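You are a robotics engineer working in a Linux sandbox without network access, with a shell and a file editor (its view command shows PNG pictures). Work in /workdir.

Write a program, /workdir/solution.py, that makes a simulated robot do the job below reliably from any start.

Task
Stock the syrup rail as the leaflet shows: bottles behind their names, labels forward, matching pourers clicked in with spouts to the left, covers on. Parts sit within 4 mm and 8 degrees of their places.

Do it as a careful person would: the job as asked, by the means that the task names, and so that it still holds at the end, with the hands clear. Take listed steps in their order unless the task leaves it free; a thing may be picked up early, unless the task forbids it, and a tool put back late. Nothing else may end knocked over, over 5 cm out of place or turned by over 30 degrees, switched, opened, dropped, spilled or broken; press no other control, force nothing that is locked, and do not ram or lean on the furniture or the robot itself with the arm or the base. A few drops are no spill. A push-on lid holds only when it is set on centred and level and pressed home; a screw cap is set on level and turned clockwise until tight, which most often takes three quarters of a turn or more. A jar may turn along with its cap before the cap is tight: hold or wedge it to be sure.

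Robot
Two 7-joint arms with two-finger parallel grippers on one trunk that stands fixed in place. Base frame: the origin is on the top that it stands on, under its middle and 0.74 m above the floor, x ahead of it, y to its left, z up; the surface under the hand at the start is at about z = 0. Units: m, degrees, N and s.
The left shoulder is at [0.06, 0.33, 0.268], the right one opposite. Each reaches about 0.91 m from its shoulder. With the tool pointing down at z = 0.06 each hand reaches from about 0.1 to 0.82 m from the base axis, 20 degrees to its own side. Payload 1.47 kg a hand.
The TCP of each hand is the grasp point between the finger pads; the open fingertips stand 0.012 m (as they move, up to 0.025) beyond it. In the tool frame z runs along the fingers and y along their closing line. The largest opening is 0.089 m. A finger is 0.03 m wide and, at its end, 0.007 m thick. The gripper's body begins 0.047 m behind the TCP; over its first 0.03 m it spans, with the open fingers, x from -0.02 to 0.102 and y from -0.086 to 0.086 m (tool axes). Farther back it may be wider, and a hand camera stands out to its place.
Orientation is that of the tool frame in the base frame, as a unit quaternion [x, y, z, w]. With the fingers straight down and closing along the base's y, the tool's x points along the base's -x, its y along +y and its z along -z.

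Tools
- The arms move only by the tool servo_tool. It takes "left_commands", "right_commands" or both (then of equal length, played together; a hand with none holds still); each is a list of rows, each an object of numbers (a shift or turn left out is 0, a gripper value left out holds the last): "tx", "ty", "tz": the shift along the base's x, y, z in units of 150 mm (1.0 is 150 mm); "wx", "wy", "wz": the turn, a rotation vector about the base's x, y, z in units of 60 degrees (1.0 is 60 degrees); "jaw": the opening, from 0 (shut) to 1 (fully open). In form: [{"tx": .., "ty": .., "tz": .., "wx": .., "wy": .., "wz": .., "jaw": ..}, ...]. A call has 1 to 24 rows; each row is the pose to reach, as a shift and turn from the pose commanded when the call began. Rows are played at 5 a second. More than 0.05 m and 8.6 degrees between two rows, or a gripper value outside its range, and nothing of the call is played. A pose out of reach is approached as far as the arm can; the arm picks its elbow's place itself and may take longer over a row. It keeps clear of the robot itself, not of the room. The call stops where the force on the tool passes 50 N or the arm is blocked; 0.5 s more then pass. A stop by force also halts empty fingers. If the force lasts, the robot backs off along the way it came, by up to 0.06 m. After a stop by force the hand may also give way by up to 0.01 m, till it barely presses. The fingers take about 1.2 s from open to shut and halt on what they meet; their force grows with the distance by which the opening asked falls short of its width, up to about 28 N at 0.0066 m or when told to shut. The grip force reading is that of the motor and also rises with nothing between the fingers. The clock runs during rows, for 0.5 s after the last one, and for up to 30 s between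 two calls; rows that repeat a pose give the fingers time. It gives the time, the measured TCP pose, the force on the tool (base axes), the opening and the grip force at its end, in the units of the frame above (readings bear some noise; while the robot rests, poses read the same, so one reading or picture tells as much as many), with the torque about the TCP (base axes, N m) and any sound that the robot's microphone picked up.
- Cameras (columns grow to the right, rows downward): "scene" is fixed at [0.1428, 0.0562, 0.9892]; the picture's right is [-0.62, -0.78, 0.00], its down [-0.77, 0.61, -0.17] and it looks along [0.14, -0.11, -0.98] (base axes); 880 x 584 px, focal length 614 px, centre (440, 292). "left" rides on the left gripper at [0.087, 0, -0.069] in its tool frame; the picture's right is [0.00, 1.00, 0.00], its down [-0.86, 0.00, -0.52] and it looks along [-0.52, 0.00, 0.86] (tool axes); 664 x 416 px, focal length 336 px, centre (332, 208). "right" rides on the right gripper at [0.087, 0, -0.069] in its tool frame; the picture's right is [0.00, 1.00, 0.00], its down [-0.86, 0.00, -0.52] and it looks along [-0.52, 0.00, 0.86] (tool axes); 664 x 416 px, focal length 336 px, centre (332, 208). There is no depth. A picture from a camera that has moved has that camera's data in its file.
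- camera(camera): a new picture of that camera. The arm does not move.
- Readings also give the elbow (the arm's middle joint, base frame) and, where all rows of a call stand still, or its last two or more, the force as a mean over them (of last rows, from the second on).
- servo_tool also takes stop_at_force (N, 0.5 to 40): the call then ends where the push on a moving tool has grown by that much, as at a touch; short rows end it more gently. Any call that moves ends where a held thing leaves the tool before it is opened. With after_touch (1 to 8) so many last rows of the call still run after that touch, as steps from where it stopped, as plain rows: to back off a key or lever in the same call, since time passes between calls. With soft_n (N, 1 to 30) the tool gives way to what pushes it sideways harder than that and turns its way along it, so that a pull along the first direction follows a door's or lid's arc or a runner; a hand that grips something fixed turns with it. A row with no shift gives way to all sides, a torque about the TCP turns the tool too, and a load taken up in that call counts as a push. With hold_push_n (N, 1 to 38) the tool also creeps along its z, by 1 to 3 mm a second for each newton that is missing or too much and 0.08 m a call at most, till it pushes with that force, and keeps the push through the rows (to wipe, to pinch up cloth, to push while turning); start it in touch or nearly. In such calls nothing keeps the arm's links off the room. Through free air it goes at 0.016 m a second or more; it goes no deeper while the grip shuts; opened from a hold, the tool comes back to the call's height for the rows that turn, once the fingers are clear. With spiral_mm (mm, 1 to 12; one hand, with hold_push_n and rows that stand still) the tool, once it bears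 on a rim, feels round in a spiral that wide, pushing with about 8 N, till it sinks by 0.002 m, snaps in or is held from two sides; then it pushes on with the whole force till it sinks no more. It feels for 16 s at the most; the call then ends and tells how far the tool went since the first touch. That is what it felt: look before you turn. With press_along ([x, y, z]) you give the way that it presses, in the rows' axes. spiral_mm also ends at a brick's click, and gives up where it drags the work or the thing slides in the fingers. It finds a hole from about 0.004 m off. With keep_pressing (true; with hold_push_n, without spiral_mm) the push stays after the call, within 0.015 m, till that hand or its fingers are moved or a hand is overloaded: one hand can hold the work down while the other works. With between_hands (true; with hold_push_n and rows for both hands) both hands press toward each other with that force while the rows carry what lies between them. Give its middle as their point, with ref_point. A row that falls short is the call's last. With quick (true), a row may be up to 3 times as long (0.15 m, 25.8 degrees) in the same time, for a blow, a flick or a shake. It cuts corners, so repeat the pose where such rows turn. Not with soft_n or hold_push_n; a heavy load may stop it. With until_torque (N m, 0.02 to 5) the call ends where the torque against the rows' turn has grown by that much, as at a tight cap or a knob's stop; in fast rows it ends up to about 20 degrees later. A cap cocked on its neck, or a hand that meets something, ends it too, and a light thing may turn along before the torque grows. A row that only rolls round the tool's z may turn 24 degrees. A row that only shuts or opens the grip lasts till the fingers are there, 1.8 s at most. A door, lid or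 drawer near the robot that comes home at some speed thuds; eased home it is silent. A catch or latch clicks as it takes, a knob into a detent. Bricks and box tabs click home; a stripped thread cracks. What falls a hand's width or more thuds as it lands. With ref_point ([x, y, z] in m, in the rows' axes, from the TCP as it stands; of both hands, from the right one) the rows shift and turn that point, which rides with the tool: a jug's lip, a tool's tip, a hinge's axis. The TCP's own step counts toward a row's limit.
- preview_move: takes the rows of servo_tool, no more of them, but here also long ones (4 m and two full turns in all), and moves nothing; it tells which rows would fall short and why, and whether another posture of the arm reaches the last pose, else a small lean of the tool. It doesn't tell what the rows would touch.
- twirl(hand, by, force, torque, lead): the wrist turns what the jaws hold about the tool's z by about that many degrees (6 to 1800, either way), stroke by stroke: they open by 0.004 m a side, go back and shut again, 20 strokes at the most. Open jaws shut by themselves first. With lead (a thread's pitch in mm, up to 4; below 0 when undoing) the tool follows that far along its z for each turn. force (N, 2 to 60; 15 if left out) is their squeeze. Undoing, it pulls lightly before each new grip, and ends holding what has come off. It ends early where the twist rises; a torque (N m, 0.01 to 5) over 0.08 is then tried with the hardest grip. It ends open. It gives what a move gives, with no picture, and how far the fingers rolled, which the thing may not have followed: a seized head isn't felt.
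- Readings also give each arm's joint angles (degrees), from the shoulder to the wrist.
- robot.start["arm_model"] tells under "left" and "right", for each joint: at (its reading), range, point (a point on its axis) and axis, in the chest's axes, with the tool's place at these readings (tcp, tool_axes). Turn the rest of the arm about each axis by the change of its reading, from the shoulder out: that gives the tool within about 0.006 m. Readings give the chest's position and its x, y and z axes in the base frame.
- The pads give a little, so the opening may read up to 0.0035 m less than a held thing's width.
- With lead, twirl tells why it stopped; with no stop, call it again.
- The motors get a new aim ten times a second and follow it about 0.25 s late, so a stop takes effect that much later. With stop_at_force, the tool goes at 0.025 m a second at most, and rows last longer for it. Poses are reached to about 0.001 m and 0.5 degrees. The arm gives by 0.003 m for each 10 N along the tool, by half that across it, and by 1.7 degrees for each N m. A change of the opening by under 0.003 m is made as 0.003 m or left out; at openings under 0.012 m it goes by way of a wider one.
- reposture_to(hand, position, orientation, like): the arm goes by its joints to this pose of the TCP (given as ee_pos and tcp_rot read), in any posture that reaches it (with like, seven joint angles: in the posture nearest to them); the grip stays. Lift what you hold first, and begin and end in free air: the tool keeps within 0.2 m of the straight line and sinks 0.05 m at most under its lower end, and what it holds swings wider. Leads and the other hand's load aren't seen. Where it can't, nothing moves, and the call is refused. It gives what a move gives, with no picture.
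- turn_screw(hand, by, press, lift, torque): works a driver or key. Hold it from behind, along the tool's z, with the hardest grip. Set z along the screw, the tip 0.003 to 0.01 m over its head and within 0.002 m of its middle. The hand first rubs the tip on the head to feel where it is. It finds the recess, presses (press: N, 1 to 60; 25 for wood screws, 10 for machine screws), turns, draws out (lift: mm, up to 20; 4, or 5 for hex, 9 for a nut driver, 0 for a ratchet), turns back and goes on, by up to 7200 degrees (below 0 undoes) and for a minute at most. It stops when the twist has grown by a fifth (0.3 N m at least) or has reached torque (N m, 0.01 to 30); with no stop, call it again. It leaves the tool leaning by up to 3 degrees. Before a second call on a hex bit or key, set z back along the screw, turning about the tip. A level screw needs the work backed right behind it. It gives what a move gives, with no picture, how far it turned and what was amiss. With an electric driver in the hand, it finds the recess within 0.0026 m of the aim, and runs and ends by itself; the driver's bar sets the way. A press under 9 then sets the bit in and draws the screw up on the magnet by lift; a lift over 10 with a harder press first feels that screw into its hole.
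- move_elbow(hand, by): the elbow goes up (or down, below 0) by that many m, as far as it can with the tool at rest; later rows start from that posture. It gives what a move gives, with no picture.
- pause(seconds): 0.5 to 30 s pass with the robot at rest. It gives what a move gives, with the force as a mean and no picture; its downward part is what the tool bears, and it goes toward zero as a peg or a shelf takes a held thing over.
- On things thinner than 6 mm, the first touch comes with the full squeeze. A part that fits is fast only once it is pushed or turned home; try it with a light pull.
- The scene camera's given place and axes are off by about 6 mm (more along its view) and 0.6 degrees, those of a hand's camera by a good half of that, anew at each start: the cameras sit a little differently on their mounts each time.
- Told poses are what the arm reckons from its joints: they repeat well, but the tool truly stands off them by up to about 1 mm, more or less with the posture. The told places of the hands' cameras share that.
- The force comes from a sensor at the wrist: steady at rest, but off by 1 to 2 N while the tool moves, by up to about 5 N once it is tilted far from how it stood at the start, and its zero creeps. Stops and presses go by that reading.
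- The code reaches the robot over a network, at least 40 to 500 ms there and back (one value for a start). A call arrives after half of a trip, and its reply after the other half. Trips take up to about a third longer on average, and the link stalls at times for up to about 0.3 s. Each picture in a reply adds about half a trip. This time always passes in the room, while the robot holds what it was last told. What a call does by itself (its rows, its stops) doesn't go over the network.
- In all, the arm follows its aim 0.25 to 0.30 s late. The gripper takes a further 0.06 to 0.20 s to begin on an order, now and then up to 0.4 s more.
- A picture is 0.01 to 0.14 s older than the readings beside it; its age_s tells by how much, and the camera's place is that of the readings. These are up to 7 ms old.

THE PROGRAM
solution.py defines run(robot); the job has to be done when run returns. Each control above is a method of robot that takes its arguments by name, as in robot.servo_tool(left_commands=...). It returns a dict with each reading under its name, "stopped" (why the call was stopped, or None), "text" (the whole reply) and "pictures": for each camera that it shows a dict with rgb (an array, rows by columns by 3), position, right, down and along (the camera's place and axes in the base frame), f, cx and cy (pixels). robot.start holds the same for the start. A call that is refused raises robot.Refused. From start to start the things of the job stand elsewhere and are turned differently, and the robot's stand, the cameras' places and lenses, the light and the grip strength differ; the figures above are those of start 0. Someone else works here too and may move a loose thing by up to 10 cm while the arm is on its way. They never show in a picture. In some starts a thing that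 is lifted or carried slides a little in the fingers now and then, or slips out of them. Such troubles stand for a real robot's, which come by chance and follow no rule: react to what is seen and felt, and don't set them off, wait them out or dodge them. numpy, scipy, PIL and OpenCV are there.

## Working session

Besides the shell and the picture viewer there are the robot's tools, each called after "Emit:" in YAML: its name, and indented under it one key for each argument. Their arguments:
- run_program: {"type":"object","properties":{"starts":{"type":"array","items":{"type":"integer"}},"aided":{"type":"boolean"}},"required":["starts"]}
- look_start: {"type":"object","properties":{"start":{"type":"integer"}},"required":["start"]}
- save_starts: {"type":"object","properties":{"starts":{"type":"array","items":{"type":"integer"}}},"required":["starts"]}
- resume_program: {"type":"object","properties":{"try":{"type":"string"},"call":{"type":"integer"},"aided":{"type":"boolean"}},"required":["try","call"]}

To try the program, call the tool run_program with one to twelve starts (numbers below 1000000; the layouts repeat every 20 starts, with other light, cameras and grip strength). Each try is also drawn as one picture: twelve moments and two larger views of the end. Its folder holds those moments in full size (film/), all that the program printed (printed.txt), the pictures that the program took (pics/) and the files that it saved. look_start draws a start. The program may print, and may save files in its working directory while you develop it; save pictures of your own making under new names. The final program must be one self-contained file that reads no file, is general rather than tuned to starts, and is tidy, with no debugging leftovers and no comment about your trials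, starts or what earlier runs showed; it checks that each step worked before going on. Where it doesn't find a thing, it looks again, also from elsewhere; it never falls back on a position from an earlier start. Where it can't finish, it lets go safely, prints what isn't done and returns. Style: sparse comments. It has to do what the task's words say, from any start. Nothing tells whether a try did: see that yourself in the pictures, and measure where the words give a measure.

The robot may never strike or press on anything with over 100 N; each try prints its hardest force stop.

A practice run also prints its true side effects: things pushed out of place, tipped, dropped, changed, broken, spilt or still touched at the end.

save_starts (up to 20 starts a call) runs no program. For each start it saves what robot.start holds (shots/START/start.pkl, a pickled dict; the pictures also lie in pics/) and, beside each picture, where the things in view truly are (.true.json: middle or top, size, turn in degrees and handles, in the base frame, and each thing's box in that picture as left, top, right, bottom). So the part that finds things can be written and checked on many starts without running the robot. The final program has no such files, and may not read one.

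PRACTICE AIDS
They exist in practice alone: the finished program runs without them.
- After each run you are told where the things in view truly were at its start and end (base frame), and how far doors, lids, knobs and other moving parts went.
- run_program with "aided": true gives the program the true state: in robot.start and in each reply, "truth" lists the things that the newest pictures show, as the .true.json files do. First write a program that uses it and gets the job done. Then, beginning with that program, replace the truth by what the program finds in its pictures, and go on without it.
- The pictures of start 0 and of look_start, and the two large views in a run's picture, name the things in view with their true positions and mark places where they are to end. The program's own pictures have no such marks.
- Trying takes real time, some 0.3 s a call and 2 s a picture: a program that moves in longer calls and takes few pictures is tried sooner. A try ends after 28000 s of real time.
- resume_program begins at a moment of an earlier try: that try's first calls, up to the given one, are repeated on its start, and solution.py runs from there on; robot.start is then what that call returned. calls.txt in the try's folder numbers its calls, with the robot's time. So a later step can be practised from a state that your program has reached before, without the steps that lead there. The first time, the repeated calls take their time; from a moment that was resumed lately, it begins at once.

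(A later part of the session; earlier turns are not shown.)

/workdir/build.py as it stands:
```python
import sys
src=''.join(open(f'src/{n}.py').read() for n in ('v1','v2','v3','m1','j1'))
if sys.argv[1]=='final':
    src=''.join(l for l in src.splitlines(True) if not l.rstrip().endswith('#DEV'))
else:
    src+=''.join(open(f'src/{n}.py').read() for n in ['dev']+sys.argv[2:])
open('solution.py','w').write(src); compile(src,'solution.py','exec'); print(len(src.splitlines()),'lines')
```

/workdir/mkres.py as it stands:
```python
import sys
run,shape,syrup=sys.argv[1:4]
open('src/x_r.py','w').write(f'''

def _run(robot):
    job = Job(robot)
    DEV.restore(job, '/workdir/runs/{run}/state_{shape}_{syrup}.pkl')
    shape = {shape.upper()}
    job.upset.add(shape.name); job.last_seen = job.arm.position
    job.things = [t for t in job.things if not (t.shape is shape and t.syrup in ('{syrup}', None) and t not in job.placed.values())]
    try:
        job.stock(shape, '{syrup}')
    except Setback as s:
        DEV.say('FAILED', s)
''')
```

```bash
cd /workdir && cat src/m1.py src/dev.py; ls runs/035_start320
```

```text
SHOULDER = np.array([0.06, 0.33, 0.268])
FULL_OPENING, OPENING = 0.0888, 0.046
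PAD = 0.012
TWIST_LIMIT, WRIST_REACH = 152, 0.618
TRAVEL, HOVER, MARGIN = 0.27, 0.15, 0.012
HOME, HOME_JOINTS = np.array([0.3, 0.05, 0.39, -50, 0, 0]), [45, -20, 3, 108, 0, 90, 0]
LEANS, LEAST_LEAN, MOST_LEAN = np.arange(0, 45, 2), -30, 65

# A pose is x, y, z of the middle of the pads, the heading of the camera's side of the hand,
# the fingers' lean toward that side, and their sway across it.
# The camera, and spheres (x, y, z, radius) round the open hand, in tool axes from the middle of the pads:
CAMERA = (0.087, 0, -0.081)
HAND = np.array([(0, 0, -0.105, 0.042), (0, 0, -0.15, 0.047), (0, 0, -0.2, 0.055), (0, 0, -0.26, 0.075),
                 (-0.045, 0, -0.125, 0.03), (*CAMERA, 0.023), (0.06, 0, -0.115, 0.025)]
                + [(x, side * (OPENING / 2 + y), z, radius) for side in (-1, 1) for x, y, z, radius in
                   [(0, 0.023, -0.072, 0.02), (0, 0.015, -0.04, 0.018), (-0.009, 0.006, -0.017, 0.009),
                    (0.009, 0.006, -0.017, 0.009), (-0.009, 0.003, 0.006, 0.007), (0.009, 0.003, 0.006, 0.007)]])
# Posts (x, y, radius, top) round the robot's own shoulders and camera mast.
TRUNK = [(0.06, 0.33, 0.08, 0.4), (0.06, -0.33, 0.08, 0.4), (0.02, 0.0, 0.055, 1.0)]


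class Setback(Exception):
    """A step did not go as expected."""


def tool_axes(poses):
    return Rotation.from_euler('ZYX', poses[..., 3:] * [1, -1, 1] + [0, 0, 180], degrees=True).as_matrix()


def outward(position):
    return bearing(position[:2] - SHOULDER[:2])


def shifted(pose, by, turn=0.0):
    return pose + np.r_[by, turn, 0, 0]


def at_height(pose, height):
    return np.r_[pose[:2], height, pose[3:]]


def posed(position, heading, leans=LEANS):
    """The pose with the first of these leans that the wrist reaches, or None."""
    twist = wrap(heading - outward(position))
    poses = np.array([[*position, outward(position) + twist, lean, 0] for lean in leans])
    fingers = tool_axes(poses)[:, :, 2]
    arm = position - (0.247 + PAD) * fingers - SHOULDER
    along = (arm * fingers).sum(axis=1)
    across = np.linalg.norm(np.cross(arm, fingers), axis=1) - 0.076
    reached = poses[np.hypot(along, across) <= WRIST_REACH]
    return reached[0] if len(reached) and abs(twist) <= TWIST_LIMIT else None


def raised(pose, height=TRAVEL):
    """A pose brought up to a height, or as near to it as leaning further allows."""
    heading = outward(pose) + np.clip(pose[3] - outward(pose), 1 - TWIST_LIMIT, TWIST_LIMIT - 1)
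    higher = (posed(np.r_[pose[:2], z], heading, LEANS[LEANS > min(pose[4], LEANS[-1]) - 1.5])
              for z in np.arange(height, pose[2] + 0.002, -0.01))
    return next((stop for stop in higher if stop is not None), pose)


def hand_centres(poses, opening):
    spread = np.sign(HAND[:, 1:2]) * [0, (opening - OPENING) / 2, 0]
    return poses[:, None, :3] + (HAND[:, :3] + spread) @ tool_axes(poses).transpose(0, 2, 1)


def clearance(poses, posts, opening=OPENING):
    """The open hand's least distance from upright posts over some poses."""
    centres = hand_centres(poses, opening)[:, :, None]
    aside = np.linalg.norm(centres[..., :2] - posts[:, :2], axis=-1) - posts[:, 2]
    above = centres[..., 2] - posts[:, 3]
    gaps = np.hypot(np.maximum(aside, 0), np.maximum(above, 0)) + np.minimum(np.maximum(aside, above), 0)
    return float((gaps - HAND[:, 3:]).min())


def route(start, goal, corners, radius, posts):
    """A short, clear way between posts for a round thing, by two of the corners at most; None if there is none."""
    points = np.vstack([start, goal, corners])[:, :2]
    offsets, spans = (posts[:, :2] - points[:, None])[:, None], (points - points[:, None])[:, :, None]
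    lengths = np.linalg.norm(spans, axis=-1)
    shares = np.clip((offsets * spans).sum(axis=-1) / (lengths ** 2 + 1e-12), 0, 1)
    gaps = np.linalg.norm(offsets - shares[..., None] * spans, axis=-1) - posts[:, 2] - radius
    blocked = (gaps < np.minimum(gaps[0, 0] - 0.001, 0.6 * MARGIN)).any(axis=-1)
    tight = np.maximum(1.5 * MARGIN - gaps.min(axis=-1), 0)
    costs = (lengths[..., 0] + 0.02 + 8 * tight) * (lengths[..., 0] > 0) + 10 * blocked
    totals = costs[0][:, None] + costs + costs[1]
    best = np.unravel_index(np.argmin(totals), totals.shape)
    return [points[i] for i in dict.fromkeys(best) if i > 1] + [points[1]] if totals.min() < 10 else None


def row(shift, turn):
    return dict(zip(('tx', 'ty', 'tz', 'wx', 'wy', 'wz'), map(float, [*shift / 0.15, *turn / 60])))


def park_right_arm(robot):
    """Fold the right arm up over its shoulder, out of the left one's way."""
    start, goal = np.array(robot.start['right_ee_pos']), np.array([0.52, -0.27, 0.38])
    turn = outward(start * [1, -1, 1]) - outward(goal * [1, -1, 1])
    robot.servo_tool(right_commands=[dict(row(share * (goal - start), share * turn * UP), jaw=0.25)
                                     for share in np.linspace(0.1, 1, 12)])
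    robot.move_elbow(hand='right', by=0.25)

    joints, model = [95, 4, -87, 50, 0, 45, 0], robot.start['arm_model']['right']
    position, axes = np.array(model['tcp']), Rotation.from_matrix(np.transpose(model['tool_axes']))
    for angle, at, point, axis in reversed(list(zip(joints, model['at'], model['point'], model['axis']))):
        swing = Rotation.from_rotvec(np.array(axis) * (angle - at), degrees=True)
        position, axes = point + swing.apply(position - point), swing * axes
    reply = robot.reposture_to(hand='right', position=(position + SHOULDER[2] * UP).tolist(),
                               orientation=axes.as_quat().tolist(), like=joints)
    if reply['right_ee_pos'][2] < 0.7:
        raise Setback('the right arm did not get out of the way')


class Arm:
    """The left arm; pose is what it was last told, position where the pads are."""

    def __init__(self, robot):
        self.robot = robot
        self.read(robot.start, resync=True)

    def read(self, reply, resync=False):
        axes = Rotation.from_quat(reply['left_tcp_rot'])
        self.position = reply['left_ee_pos'] + axes.apply(PAD * UP)
        self.width, self.push, self.joints = reply['left_grip_width'], reply['left_force'][2], reply['left_joint angles']
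        if resync or reply['stopped'] or 'out of reach' in reply['text']:
            heading, pitch, roll = axes.as_euler('ZYX', degrees=True)
            near = outward(self.position) + self.joints[4] + self.joints[6]
            self.pose = np.r_[self.position, near + wrap(heading - near), -pitch, wrap(roll - 180)]
        return reply

    def rows(self, poses):
        poses = np.vstack([self.pose, poses])
        axes = tool_axes(poses)
        tcps = poses[:, :3] - PAD * axes[:, :, 2]
        turns = Rotation.from_matrix(axes @ axes[0].T).as_rotvec(degrees=True)
        for before, turn in zip(turns, turns[1:]):
            if np.linalg.norm(turn - before) > 180:
                turn *= 1 - 360 / np.linalg.norm(turn)
        return [row(tcp - tcps[0], turn) for tcp, turn in zip(tcps[1:], turns[1:])]

    def reaches(self, stops):
        stops = [self.pose] + stops
        poses = [np.linspace(a, b, 24 // (len(stops) - 1) + 1)[1:] for a, b in zip(stops, stops[1:])]
        return 'every row is in reach' in self.robot.preview_move(left_commands=self.rows(np.vstack(poses)))['text']

    def play(self, poses, **options):
        reply = self.robot.servo_tool(left_commands=self.rows(poses), **options)
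        self.pose = poses[-1]
        return self.read(reply)

    def move(self, pose, step=0.04):
        change = pose - self.pose
        count = int(np.ceil(max(np.linalg.norm(change[:3]) / step, abs(change[3:]).sum() / 8) - 0.02))
        if not count:
            return
        shares = np.r_[0.4, 1:count, count - 0.4, count] / count if count > 2 else np.arange(1, count + 1) / count
        for poses in np.array_split(self.pose + shares[:, None] * change, len(shares) // 23 + 1):
            reply = self.play(poses)
            short = np.linalg.norm(self.position - poses[-1, :3]) > 0.004 or abs(self.pose - poses[-1]).max() > 3
            if reply['stopped'] or short:
                self.read(reply, resync=True)
                raise Setback(reply['stopped'] or 'the arm fell short')

    def withdraw(self):
        """Rise, and go home by the joints if the forearm has rolled over."""
        with suppress(Setback):
            self.move(raised(self.pose, TRAVEL + 0.03), step=0.02)
        if abs(self.joints[4]) > 25 and self.position[2] > TRAVEL:
            axes = Rotation.from_matrix(tool_axes(HOME))
            self.read(self.robot.reposture_to(hand='left', position=(HOME[:3] - axes.apply(PAD * UP)).tolist(),
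                                              orientation=axes.as_quat().tolist(), like=HOME_JOINTS), resync=True)

    def lower(self, height, force):
        """Go down to a height; tells whether a touch ended that early."""
        count = int(np.clip(np.ceil((self.pose[2] - height) / 0.01), 1, 24))
        poses = np.linspace(self.pose, at_height(self.pose, height), count + 1)[1:]
        return bool(self.play(poses, stop_at_force=force)['stopped'])

    def jaws(self, opening):
        self.read(self.robot.servo_tool(left_commands=[{'jaw': opening / FULL_OPENING}]))

    def weigh(self):
        self.read(self.robot.pause(seconds=0.5))
        return self.push

    def press(self, limit):
        """Push straight down, harder and harder; tells whether something clicked."""
        start, unloaded, clicked = self.position, self.push, False
        for _ in range(40):
            reply = self.play(shifted(self.pose, np.r_[(start - self.position)[:2], -0.002])[None])
            clicked = any(sound in str(reply.get('heard')) for sound in ('snap', 'click'))
            if clicked or reply['stopped'] or self.push - unloaded > limit or start[2] - self.position[2] > 0.01:
                break
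        DEV.say('    press', _, round(self.push - unloaded, 1), (self.position - start) * 1e3, reply.get('heard'))  #DEV
        self.play(np.linspace(self.pose, np.r_[start[:2], self.position[2], self.pose[3:]], 3)[1:])
        return clicked


import pickle, traceback, time as _time
np.set_printoptions(suppress=True, precision=3, linewidth=220)
PN = dict(honey='yellow', grenadine='red', mint='green', violet='purple')


class Dev:
    def __init__(s):
        s.out = open('log.txt', 'w'); s.log = []; s.truth = []; s.time = 0; s.bias = np.zeros(3); s.all = {}; s.job = None; s.calls = 0
    def say(s, *a):
        print(*a, file=s.out, flush=True)
    def echo(s, tag, v):
        s.say(tag, np.array(v)[:, [0, 1, 3]].ravel() if len(v) else v); return v
    def step(s, job, shape, syrup):
        s.say('==', shape.name, syrup, s.time, 'call', s.calls)
        T = lambda t: (t.shape.name, t.syrup, t.foot)
        pickle.dump(dict(mount=job.mount, rail=(*job.rail.middle[:2], job.rail.turn), slots=job.slots, block=job.block, bias=s.bias, things=[T(t) for t in job.things if t not in job.placed.values()],
                         placed={k: T(t) for k, t in job.placed.items()}), open(f'state_{shape.name}_{syrup}.pkl', 'wb'))
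    def restore(s, job, path):
        D = pickle.load(open(path, 'rb')); S = dict(bottle=BOTTLE, pourer=POURER, cover=COVER)
        job.mount, job.rail, job.slots, s.bias = D['mount'], Rail(*D['rail']), D['slots'], D['bias']
        job.things = [Thing(S[a], b, c) for a, b, c in D['things']]
        job.placed = {k: Thing(S[a], b, c) for k, (a, b, c) in D['placed'].items()}
        job.things += list(job.placed.values())
        job.last_seen, job.block = job.rail.middle, D.get('block', [])
    def wrap(s, robot):
        s.robot = robot
        class P:
            start = robot.start; Refused = robot.Refused
            def __getattr__(p, n):
                def call(**k):
                    r = getattr(robot, n)(**k); s.calls += 1
                    s.time = r.get('time', s.time)
                    if n == 'camera':
                        s.truth = r.get('truth', [])
                        for t in s.truth: s.all[t['name']] = t
                        s.log.append(dict(tag='', what=None, side=k['camera'], pic={a: b for a, b in r['pictures'][k['camera']].items() if a != 'rgb'}, truth=s.truth, pos=s.job and s.job.arm.position, pose=s.job and s.job.arm.pose))
                    else:
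                        extra = [l[:200] for l in r['text'].split('\n') if not l.startswith(('left', 'right', 'chest', 'time')) and l.strip()]
                        extra = [l for l in extra if 'as much as' not in l and 'every row' not in l and 'force on the tool ch' not in l and 'snap' not in l and not l.startswith('head ')]
                        if extra and n != 'preview_move': s.say('      !', s.calls, n, extra)
                        if 'left_joint angles' in r and (abs(r['left_joint angles'][6]) > 168 or n == 'reposture_to'): s.say('      j7', r['left_joint angles'])
                    return r
                return call
        return P()
    def shot(s, thing=None):
        s.job.robot.camera(camera='scene')
        if thing:
            name = {'bottle': f'small {thing.syrup} bottle', 'pourer': f'{PN.get(thing.syrup)} pourer', 'cover': 'dust cover'}[thing.shape.name]
            s.say('    SHOT', s.calls, [(t['centre'], t['yaw'], t['tilt']) for t in s.truth if t['name'] == name])
    def true(s, thing, foot=None):
        name = {'bottle': f'small {thing.syrup} bottle', 'pourer': f'{PN.get(thing.syrup)} pourer', 'cover': 'dust cover'}[thing.shape.name]
        foot = thing.foot if foot is None else foot
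        L = [(np.array([*t['centre'][:2], t['foot_top_z'][0]]) + s.bias, t) for t in s.truth if t['name'] == name]
        return min(L, key=lambda e: np.linalg.norm(e[0] - foot)) if L else (None, None)
    def calibrated(s, job, views):
        t = s.all.get('syrup rail')
        if t: s.bias = np.r_[job.rail.middle[:2] - t['centre'][:2], 0]
        s.say('calib', job.mount[:3] * 1e3, np.degrees(job.mount[3:]), 'bias', s.bias * 1e3, 'turn', round(job.rail.turn, 2), [round(job.rail.fit(v), 2) for v in views], s.time)
    def survey(s, found, job):
        s.log[-1]['tag'] = s.log[-1]['tag'] or 'survey'
        o = []
        for fit, thing in found:
            f, t = s.true(thing)
            o.append(f'{thing.syrup or ""} {fit:.2f}' + (f' e{apart(f, thing.foot) * 1e3:.0f}' if t else f' {thing.foot[:2]}'))
        s.say('  survey', o)
    def located(s, tag, thing, foot, fit, job):
        s.log[-1].update(tag=tag, shape=thing.shape.name, syrup=thing.syrup, foot=foot, fit=fit)
        f, t = s.true(thing, foot)
        s.say(f'    {tag:8s} #{len(s.log)} c{s.calls} h{job.arm.pose[3]:.0f} l{job.arm.pose[4]:.0f} fit {fit:.2f}', foot * 1e3, *(('err', np.round((foot - f) * 1e3, 1), 'tilt', t['tilt']) if t else ()))
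    def lie(s, shape, syrup, lie, views):
        if not lie: return s.say('    lie: views', len(views))
        name = {'bottle': f'small {syrup} bottle', 'pourer': f'{PN.get(syrup)} pourer', 'cover': 'dust cover'}[shape.name]
        for e in s.log[-2:]: e.update(tag='lie', shape=shape.name, syrup=syrup, foot=lie.hub, lie=tuple(lie))
        L = [t for t in s.truth if t['name'] == name]; t = L and min(L, key=lambda t: apart(t['centre'], lie.hub))
        mid = lie.hub + slanted(lie.azimuth, lie.tilt) * (dict(pourer=.035, cover=.027, bottle=.068)[shape.name] - FALLEN[shape.name].hub)
        s.say(f'    lie #{len(s.log)} c{s.calls} fit {lie.fit:.2f}', lie.hub, 'az', round(wrap(lie.azimuth)), 'tilt', lie.tilt, *(('true', t['tilt'], 'err', (mid - s.bias - t['centre']) * 1e3) if t else ()))
    def inhand(s, job, foot):
        f, t = s.true(job.held, foot); a = job.arm; A = np.array([unit(a.pose[3]), unit(a.pose[3] + 90), UP]); e = a.position - job.held.shape.pinch * UP
        s.say('    slide est', A @ (foot - e) * 1e3, *(('true', A @ (f - e) * 1e3, 'tilt', t['tilt']) if t else ()))
    def angle(s, kind, thing, by):
        f, t = s.true(thing)
        s.say(f'    {kind} by {by:.1f}', *(('true', round(wrap(-90 - t['yaw']), 1), 'err', round(wrap(by + 90 + t['yaw']), 1)) if t else ()))
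        return by
    def final(s):
        s.job.robot.camera(camera='scene'); T = s.truth
        s.job.robot.camera(camera='left')
        T = T + [t for t in s.truth if all(np.linalg.norm(np.array(t['centre']) - u['centre']) > .003 for u in T)]
        r = s.all.get('syrup rail')
        if not r: return
        s.say('FINAL rail', r['centre'], r['yaw'], 'time', s.time, 'calls', s.calls)
        for t in T:
            if 'bottle' in t['name'] or t['name'].endswith('pourer') or 'cover' in t['name']:
                d = (np.array(t['centre']) - r['centre']) * 1e3
                s.say('FINAL', t['name'], round(d[0]), round(d[1]), t['foot_top_z'], 'yaw', round(wrap(t['yaw'] + 90)), 'tilt', t['tilt'])


DEV = Dev()
_run, _init = run, Job.__init__
def _init2(self, robot):
    _init(self, robot); DEV.job = self
Job.__init__ = _init2
def run(robot):
    try:
        _run(DEV.wrap(robot))
        DEV.final()
    except BaseException:
        DEV.say(traceback.format_exc()); raise
    finally:
        pickle.dump(dict(log=DEV.log, mount={'left': DEV.job.mount}, bias={'left': DEV.bias}), open('log.pkl', 'wb'))
calls.txt
film
film.png
log.pkl
log.txt
pics
printed.txt
solution.py
state_bottle_grenadine.pkl
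state_bottle_honey.pkl
state_bottle_mint.pkl
state_bottle_violet.pkl
state_pourer_grenadine.pkl
state_pourer_honey.pkl
```

```bash
cd /workdir && python3 mkres.py 035_start320 pourer grenadine && python3 build.py dev x_r && grep -n "^==" runs/035_start320/log.txt; sed -n 295,306p runs/035_start320/calls.txt
```

```text
1509 lines
7:== bottle honey 30.4 call 18
23:== bottle grenadine 79.3 call 51
39:== bottle mint 124.4 call 83
55:== bottle violet 170.2 call 116
71:== pourer honey 219.9 call 148
81:== pourer honey 250.6 call 170
121:== pourer grenadine 424.8 call 278
133:== pourer grenadine 459.5 call 302
295 447.3 s servo_tool
296 450.3 s servo_tool
297 451.7 s servo_tool
298 453.3 s servo_tool
299 455.1 s servo_tool
300 456.3 s servo_tool
301 459.5 s reposture_to
302 459.8 s camera
303 460.1 s preview_move
304 462.9 s servo_tool
305 463.1 s camera
306 464.9 s preview_move
```

Emit:
resume_program:
  try: "035_start320"
  call: 302
  aided: true

```text
start 320: the program ran to its end; ended at 764 s after 178 calls; force stops 0; side effects: none; picture: runs/036_start320/film.png
truly, at the start (base frame, m): small honey bottle middle [0.253, -0.097, 0.08], turned -50.0 degrees; dust cover middle [0.31, -0.315, 0.039], turned -90.0 degrees; small grenadine bottle middle [0.261, -0.18, 0.08], turned -115.0 degrees; dust cover middle [0.322, -0.251, 0.039], turned -90.0 degrees; small mint bottle middle [0.261, 0.07, 0.08], turned -75.0 degrees; dust cover middle [0.369, -0.332, 0.039], turned -142.0 degrees; small violet bottle middle [0.251, -0.013, 0.08], turned -140.0 degrees; dust cover middle [0.392, -0.251, 0.039], turned -90.0 degrees; yellow pourer middle [0.374, 0.18, 0.051], turned -20.0 degrees; red pourer middle [0.316, 0.18, 0.051], turned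 110.0 degrees; green pourer middle [0.432, 0.18, 0.051], turned -150.0 degrees; purple pourer middle [0.258, 0.18, 0.051], turned 40.0 degrees; pourer block middle [0.345, 0.18, 0.023], turned -90.0 degrees; syrup rail middle [0.4, -0.055, 0.037], turned -90.0 degrees; black prep board middle [0.355, -0.055, 0.006], turned -90.0 degrees; syrup leaflet middle [0.625, -0.055, 0.133], turned -90.0 degrees
truly, at the end (base frame, m): small honey bottle middle [0.401, 0.049, 0.088], turned -91.0 degrees; dust cover middle [0.31, -0.315, 0.039], turned -90.0 degrees; small grenadine bottle middle [0.399, -0.02, 0.088], turned -91.0 degrees; dust cover middle [0.322, -0.251, 0.039], turned -90.0 degrees; small mint bottle middle [0.401, -0.09, 0.088], turned -92.0 degrees; dust cover middle [0.369, -0.332, 0.039], turned -142.0 degrees; small violet bottle middle [0.4, -0.161, 0.088], turned -90.0 degrees; dust cover middle [0.392, -0.251, 0.039], turned -90.0 degrees; yellow pourer middle [0.401, 0.049, 0.173], turned -92.0 degrees; red pourer middle [0.352, 0.041, 0.022], turned -35.0 degrees; green pourer middle [0.432, 0.18, 0.051], turned -150.0 degrees; purple pourer middle [0.258, 0.18, 0.051], turned 40.0 degrees; syrup rail middle [0.4, -0.055, 0.037], turned -90.0 degrees; black prep board middle [0.355, -0.055, 0.006], turned -90.0 degrees; pourer block middle [0.345, 0.18, 0.023], turned -90.0 degrees; syrup leaflet middle [0.625, -0.055, 0.133], turned -90.0 degrees
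```

```bash
cd /workdir && cat runs/036_start320/log.txt | cut -c1-200 | head -120
```

```text
== pourer grenadine 0 call 0
  survey ['mint 0.70 e1', 'violet 0.80 e0']
  fallen? [(0.7, array([0.348, 0.028])), (0.32, array([0.356, 0.038]))]
    lie #3 c11 fit 0.63 [0.348 0.027 0.028] az 68 tilt 116 true 113 err [ 0.212 -0.311 -0.386]
  right [   0.346    0.027    0.048 -186.535  -15.       0.   ] [  0.261  -0.054   0.048  49.883 -15.      0.   ] 0.052 1 3
SETBACK the fingers met something on the way down width 0.0524 [   0.346    0.027    0.068 -186.48   -14.96    -0.042]
  survey ['violet 0.58 e1']
  fallen? [(0.72, array([0.348, 0.029])), (0.45, array([0.349, 0.032]))]
    lie #8 c33 fit 0.63 [0.348 0.027 0.028] az 68 tilt 116 true 113 err [ 0.15  -0.568 -0.348]
  right [   0.346    0.027    0.048 -186.619  -15.       0.   ] [  0.261  -0.054   0.048  49.883 -15.      0.   ] 0.052 1 3
SETBACK the fingers met something on the way down width 0.0524 [   0.346    0.027    0.068 -186.51   -14.833   -0.27 ]
  survey ['mint 0.60 e8']
  fallen? [(0.73, array([0.348, 0.029])), (0.52, array([0.349, 0.032]))]
    lie #13 c55 fit 0.60 [0.348 0.027 0.028] az 69 tilt 116 true 113 err [ 0.085 -0.304 -0.458]
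  right [   0.346    0.027    0.048 -186.462  -15.       0.   ] [  0.261  -0.054   0.048  49.883 -15.      0.   ] 0.052 1 3
SETBACK the fingers met something on the way down width 0.0524 [   0.347    0.028    0.069 -186.496  -14.953   -0.159]
  survey []
  fallen? [(0.73, array([0.348, 0.029])), (0.5, array([0.348, 0.032]))]
    lie #18 c77 fit 0.60 [0.348 0.027 0.028] az 68 tilt 116 true 113 err [ 0.221 -0.396 -0.227]
  right [   0.346    0.027    0.048 -186.675  -15.       0.   ] [  0.261  -0.054   0.048  49.883 -15.      0.   ] 0.052 1 3
SETBACK the fingers met something on the way down width 0.0524 [   0.346    0.027    0.068 -186.795  -15.332    0.243]
  survey []
  fallen? [(0.7, array([0.348, 0.029])), (0.34, array([0.349, 0.032]))]
    lie #23 c99 fit 0.61 [0.348 0.027 0.028] az 68 tilt 116 true 113 err [ 0.407 -0.35  -0.493]
  right [   0.346    0.027    0.048 -186.662  -15.       0.   ] [  0.261  -0.054   0.048  49.883 -15.      0.   ] 0.052 1 3
SETBACK the fingers met something on the way down width 0.0528 [   0.346    0.028    0.069 -186.582  -14.965    0.06 ]
  survey []
  fallen? [(0.71, array([0.348, 0.029])), (0.52, array([0.349, 0.032]))]
    lie #28 c121 fit 0.59 [0.348 0.027 0.028] az 69 tilt 116 true 113 err [ 0.31  -0.164 -0.394]
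  right [   0.346    0.028    0.048 -186.429  -15.       0.   ] [  0.261  -0.054   0.048  49.883 -15.      0.   ] 0.052 1 3
SETBACK the fingers met something on the way down width 0.052 [   0.347    0.028    0.069 -186.361  -14.733   -0.013]
  survey ['violet 0.59 e1']
  fallen? [(0.72, array([0.348, 0.028])), (0.48, array([0.349, 0.032]))]
    lie #33 c143 fit 0.57 [0.348 0.027 0.028] az 68 tilt 116 true 113 err [ 0.439 -0.178 -0.395]
  right [   0.346    0.028    0.048 -186.549  -15.       0.   ] [  0.261  -0.054   0.048  49.883 -15.      0.   ] 0.052 1 3
SETBACK the fingers met something on the way down width 0.052 [   0.346    0.028    0.068 -186.593  -15.434    0.033]
  survey []
  fallen? [(0.7, array([0.349, 0.029])), (0.35, array([0.349, 0.032]))]
    lie #38 c165 fit 0.59 [0.348 0.027 0.028] az 68 tilt 116 true 113 err [ 0.633 -0.148 -0.885]
  right [   0.347    0.028    0.047 -186.509  -15.       0.   ] [  0.261  -0.054   0.048  49.883 -15.      0.   ] 0.052 1 3
SETBACK the fingers met something on the way down width 0.052 [   0.347    0.027    0.069 -186.596  -14.732   -0.043]
FAILED the fingers met something on the way down
FINAL rail [0.4, -0.055, 0.037] -90.0 time 762.9 calls 178
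FINAL small honey bottle 1 104 [0.02, 0.156] yaw -1 tilt 0
FINAL dust cover -90 -260 [0.012, 0.066] yaw 0 tilt 0
FINAL small grenadine bottle -1 35 [0.02, 0.156] yaw -1 tilt 0
FINAL dust cover -78 -196 [0.012, 0.066] yaw 0 tilt 0
FINAL small mint bottle 1 -35 [0.02, 0.156] yaw -2 tilt 0
FINAL dust cover -31 -277 [0.012, 0.066] yaw -52 tilt 0
FINAL small violet bottle 0 -106 [0.02, 0.156] yaw 0 tilt 0
FINAL dust cover -8 -196 [0.012, 0.066] yaw 0 tilt 0
FINAL yellow pourer 1 104 [0.138, 0.208] yaw -2 tilt 0
FINAL red pourer -48 96 [-0.013, 0.058] yaw 55 tilt 113
FINAL green pourer 32 235 [0.016, 0.086] yaw -60 tilt 0
FINAL purple pourer -142 235 [0.016, 0.086] yaw 130 tilt 0
```

```bash
cd /workdir && cat src/v3.py
```

```text
# A shape that has fallen over. profile: (radius, height) corners of its turned outline; hub: the height on it
# where it is gripped; girth: its thickness there; tilts: the angles from upright at which it comes to rest;
# slack: a tilt from which it rights itself; skews: the angles from its axis at which the hand can grip it;
# crest: how far above the hub the pads take it end-on.
Fallen = namedtuple('Fallen', 'profile hub girth tilts slack skews crest least_fit')
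SKEWS = [0, -15, 15, -30, 30, -45, 45, 75, 90, 105]
FALLEN = {
    'bottle': Fallen(profile=[(0.0244, 0.003), (0.0244, 0.082), (0.017, 0.098), (0.0118, 0.108), (0.0122, 0.136)],
                     hub=0.058, girth=0.05, tilts=[90], slack=5, skews=SKEWS[:3], crest=0, least_fit=0.24),
    'pourer': Fallen(profile=[(0.0075, 0), (0.0085, 0.003), (0.0085, 0.0188), (0.0174, 0.0188), (0.0174, 0.0208),
                              (0.0132, 0.0208), (0.0132, 0.0299), (0.003, 0.0299), (0.003, 0.0515)],
                     hub=0.02, girth=0.034, tilts=[60, 98, 116], slack=0, skews=SKEWS, crest=0.014, least_fit=0.33),
    'cover': Fallen(profile=[(0.017, 0), (0.0158, 0.0495), (0.011, 0.054)],
                    hub=0.027, girth=0.034, tilts=[91], slack=10, skews=SKEWS[:5] + SKEWS[7:], crest=0, least_fit=0.42)}
Lie = namedtuple('Lie', 'fit hub azimuth tilt')


def slanted(azimuth, tilt):
    return unit(float(azimuth)) * np.sin(np.radians(tilt)) + UP * np.cos(np.radians(tilt))


def contour(fallen, sight, axis, spacing):
    """Points, from the hub, and tangents of a turned shape's contour as seen from a direction."""
    sight = sight / np.linalg.norm(sight)
    across = np.cross(axis, sight)
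    sine = np.linalg.norm(across)
    across /= sine
    facing = np.cross(across, axis)
    corners = np.array(fallen.profile) - [0, fallen.hub]
    curves = []
    for radius, height in corners:
        angles = np.linspace(0, 2 * np.pi, int(6.3 * radius / spacing), endpoint=False)[:, None]
        curves.append((height * axis + radius * (np.cos(angles) * facing + np.sin(angles) * across),
                       np.cos(angles) * across - np.sin(angles) * facing))
    for side, (low, high) in product((-1, 1), zip(corners, corners[1:])):
        if high[1] - low[1] > spacing:
            ends = (height * axis + side * radius * across for radius, height in (low, high))
            curves.append(segment(*ends, int((high[1] - low[1]) / spacing)))
    points, tangents = joined(curves)

    discs = np.linspace(corners[:-1], corners[1:], 30).reshape(-1, 2)
    chords = np.sqrt(np.maximum((discs[:, 0] - 0.0005) ** 2 - (points @ across)[:, None] ** 2, 0))
    offsets = (points @ np.cross(sight, across))[:, None] - discs[:, 1] * sine
    shown = ~np.any(abs(offsets) < chords * max(abs(axis @ sight), 0.05) - 0.0003, axis=1)
    return points[shown], tangents[shown]


def best_lie(views, fallen, hubs, azimuths, tilts, rough=False):
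    """Of some hubs, azimuths and tilts, those at which a fallen shape's contour fits best."""
    lies = []
    for azimuth, tilt in product(azimuths, tilts):
        fits = 0
        for view in views:
            points, tangents = contour(fallen, view.position - hubs.mean(axis=0), slanted(azimuth, tilt),
                                       fallen.girth / (8 if rough else 20))
            fits = fits + view.agreement(hubs[:, None] + points, tangents, soft=rough).mean(axis=-1) / len(views)
        lies.append(Lie(float(fits.max()), hubs[np.argmax(fits)], azimuth, tilt))
    return max(lies, key=lambda lie: lie.fit)


def refine_lie(views, fallen, lie):
    hubs = np.vstack([grid(lie.hub + depth * UP, 0.002, 0.0007) for depth in (0, -0.002, 0.002)[:2 * len(views) - 1]])
    return best_lie(views, fallen, hubs, lie.azimuth + np.arange(-8, 9, 4), [lie.tilt])


def snap_lie(views, fallen, lie, window):
    axis = slanted(lie.azimuth, lie.tilt)
    contours = {view: contour(fallen, view.position - lie.hub, axis, fallen.girth / 20) for view in views}

    def curves(view, value):
        turn = Rotation.from_rotvec(np.cross(axis, slanted(*(lie[2:] + 3000 * value[3:]))))
        return value[:3] + turn.apply(contours[view][0]), turn.apply(contours[view][1])

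    value = snap(views, curves, [*lie.hub, 0, 0], [window], prior=10.0)
    return Lie(lie.fit, value[:3], *(lie[2:] + 3000 * value[3:]))


def closeness(view, points, tangents):
    """The share of a curve that has a like edge right on it."""
    pixels, _, weight = view.edges(points, tangents, 3)
    misses = np.linalg.norm(pixels - view.pixels(points), axis=1)
    return float(np.mean(weight * ramp(view.agreement(points, tangents), 0, 0.4) / (1 + misses ** 4)))


def settle_lie(views, fallen, lie):
    """A lie brought onto the edges that some views show, with the share of its contour that is right on them."""
    for window in (4, 3, 2):
        lie = snap_lie(views, fallen, lie, window)
    curves = [contour(fallen, view.position - lie.hub, slanted(*lie[2:]), fallen.girth / 20) for view in views]
    return lie._replace(fit=np.mean([closeness(view, lie.hub + points, tangents)
                                     for view, (points, tangents) in zip(views, curves)]))


def locate_fallen(views, fallen, near):
    """How a fallen shape lies near a guess, from close views."""
    hubs = np.vstack([grid(near + depth * UP, 0.016, 0.002) for depth in np.arange(-0.009, 0.02, 0.006)])
    lies = [best_lie(views, fallen, hubs, start + np.arange(0, 90, 10), [tilt], rough=True)
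            for start, tilt in product(range(0, 360, 90), fallen.tilts)]
    lie = max((settle_lie(views, fallen, refine_lie(views, fallen, lie)) for lie in lies), key=lambda lie: lie.fit)
    lie = max(lie, settle_lie(views, fallen, lie._replace(azimuth=lie.azimuth + 180)), key=lambda lie: lie.fit)
    return lie._replace(tilt=next((tilt for tilt in fallen.tilts if abs(tilt - lie.tilt) < 9), lie.tilt))


def coloured(view, places, syrup):
    """Whether each place shows a syrup's colour or, without one, a grey that is lighter than what is round it."""
    if syrup:
        return tinted(view, [(0.007, 0)], places, syrup) > 0.55
    inside, around = (view.sample(view.image, view.pixels(places[:, None] + radius * unit(np.arange(0.0, 360, 30))))
                      for radius in (0.009, 0.036))
    colour = np.median(inside, axis=1)
    return colour.min(axis=1) > np.maximum(0.68 * colour.max(axis=1), 1.1 * np.percentile(around.min(axis=2), 25, axis=1))


def hidden(point, eye, posts):
    line = np.linspace(point, eye, 60)[:, None]
    return bool(np.any((apart(line, posts) < posts[:, 2]) & (line[..., 2] < posts[:, 3])))


def search_fallen(view, fallen, middle, posts, syrup=None):
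    """The likeliest ways that a fallen shape lies round a middle."""
    lies = []
    for tile in grid(np.r_[middle[:2], (BOARD_TOP + fallen.girth) / 2], 0.3, 0.06, 0.36):
        hubs = grid(tile, 0.03, 0.003)
        hubs = hubs[view.shows(hubs, 15)]
        if len(hubs):
            hubs = hubs[coloured(view, hubs, syrup)]
        if len(hubs):
            lies.append(best_lie([view], fallen, hubs, np.arange(0, 360 if syrup else 180, 15), fallen.tilts, True))
    lies = [lie for lie in lies if not hidden(lie.hub + 0.01 * UP, view.position, posts)]
    return [refine_lie([view], fallen, lie) for lie in sorted(lies, key=lambda lie: -lie.fit)[:6]]
```

```bash
cd /workdir && ls runs/036_start320/pics | head -20; ls runs/036_start320/film; sed -n 300,330p runs/036_start320/calls.txt
```

```text
344_scene.json
344_scene.png
347_left.json
347_left.png
350_left.json
350_left.png
355_left.json
355_left.png
364_scene.json
364_scene.png
367_scene.json
367_scene.png
370_left.json
370_left.png
373_left.json
373_left.png
378_left.json
378_left.png
387_scene.json
387_scene.png
00_0s.png
01_53s.png
02_90s.png
03_150s.png
04_243s.png
05_371s.png
06_492s.png
07_569s.png
08_612s.png
09_683s.png
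10_726s.png
11_764s.png
300 456.3 s servo_tool
301 459.5 s reposture_to
302 459.8 s camera
303 460.2 s preview_move
304 462.6 s servo_tool
305 462.8 s camera
306 464.6 s preview_move
307 467.8 s servo_tool
308 468.1 s camera
309 468.5 s preview_move
310 470.7 s servo_tool
311 475.3 s servo_tool
312 477.5 s servo_tool
313 477.8 s camera
314 484.4 s preview_move
315 484.7 s preview_move
316 484.9 s preview_move
317 486.2 s servo_tool
318 488.8 s servo_tool
319 489.9 s servo_tool
320 492.0 s servo_tool
321 492.2 s camera
322 493.7 s servo_tool
323 497.3 s servo_tool
324 497.6 s camera
325 498.0 s preview_move
326 501.6 s servo_tool
327 501.8 s camera
328 503.5 s preview_move
329 506.7 s servo_tool
330 506.9 s camera
```

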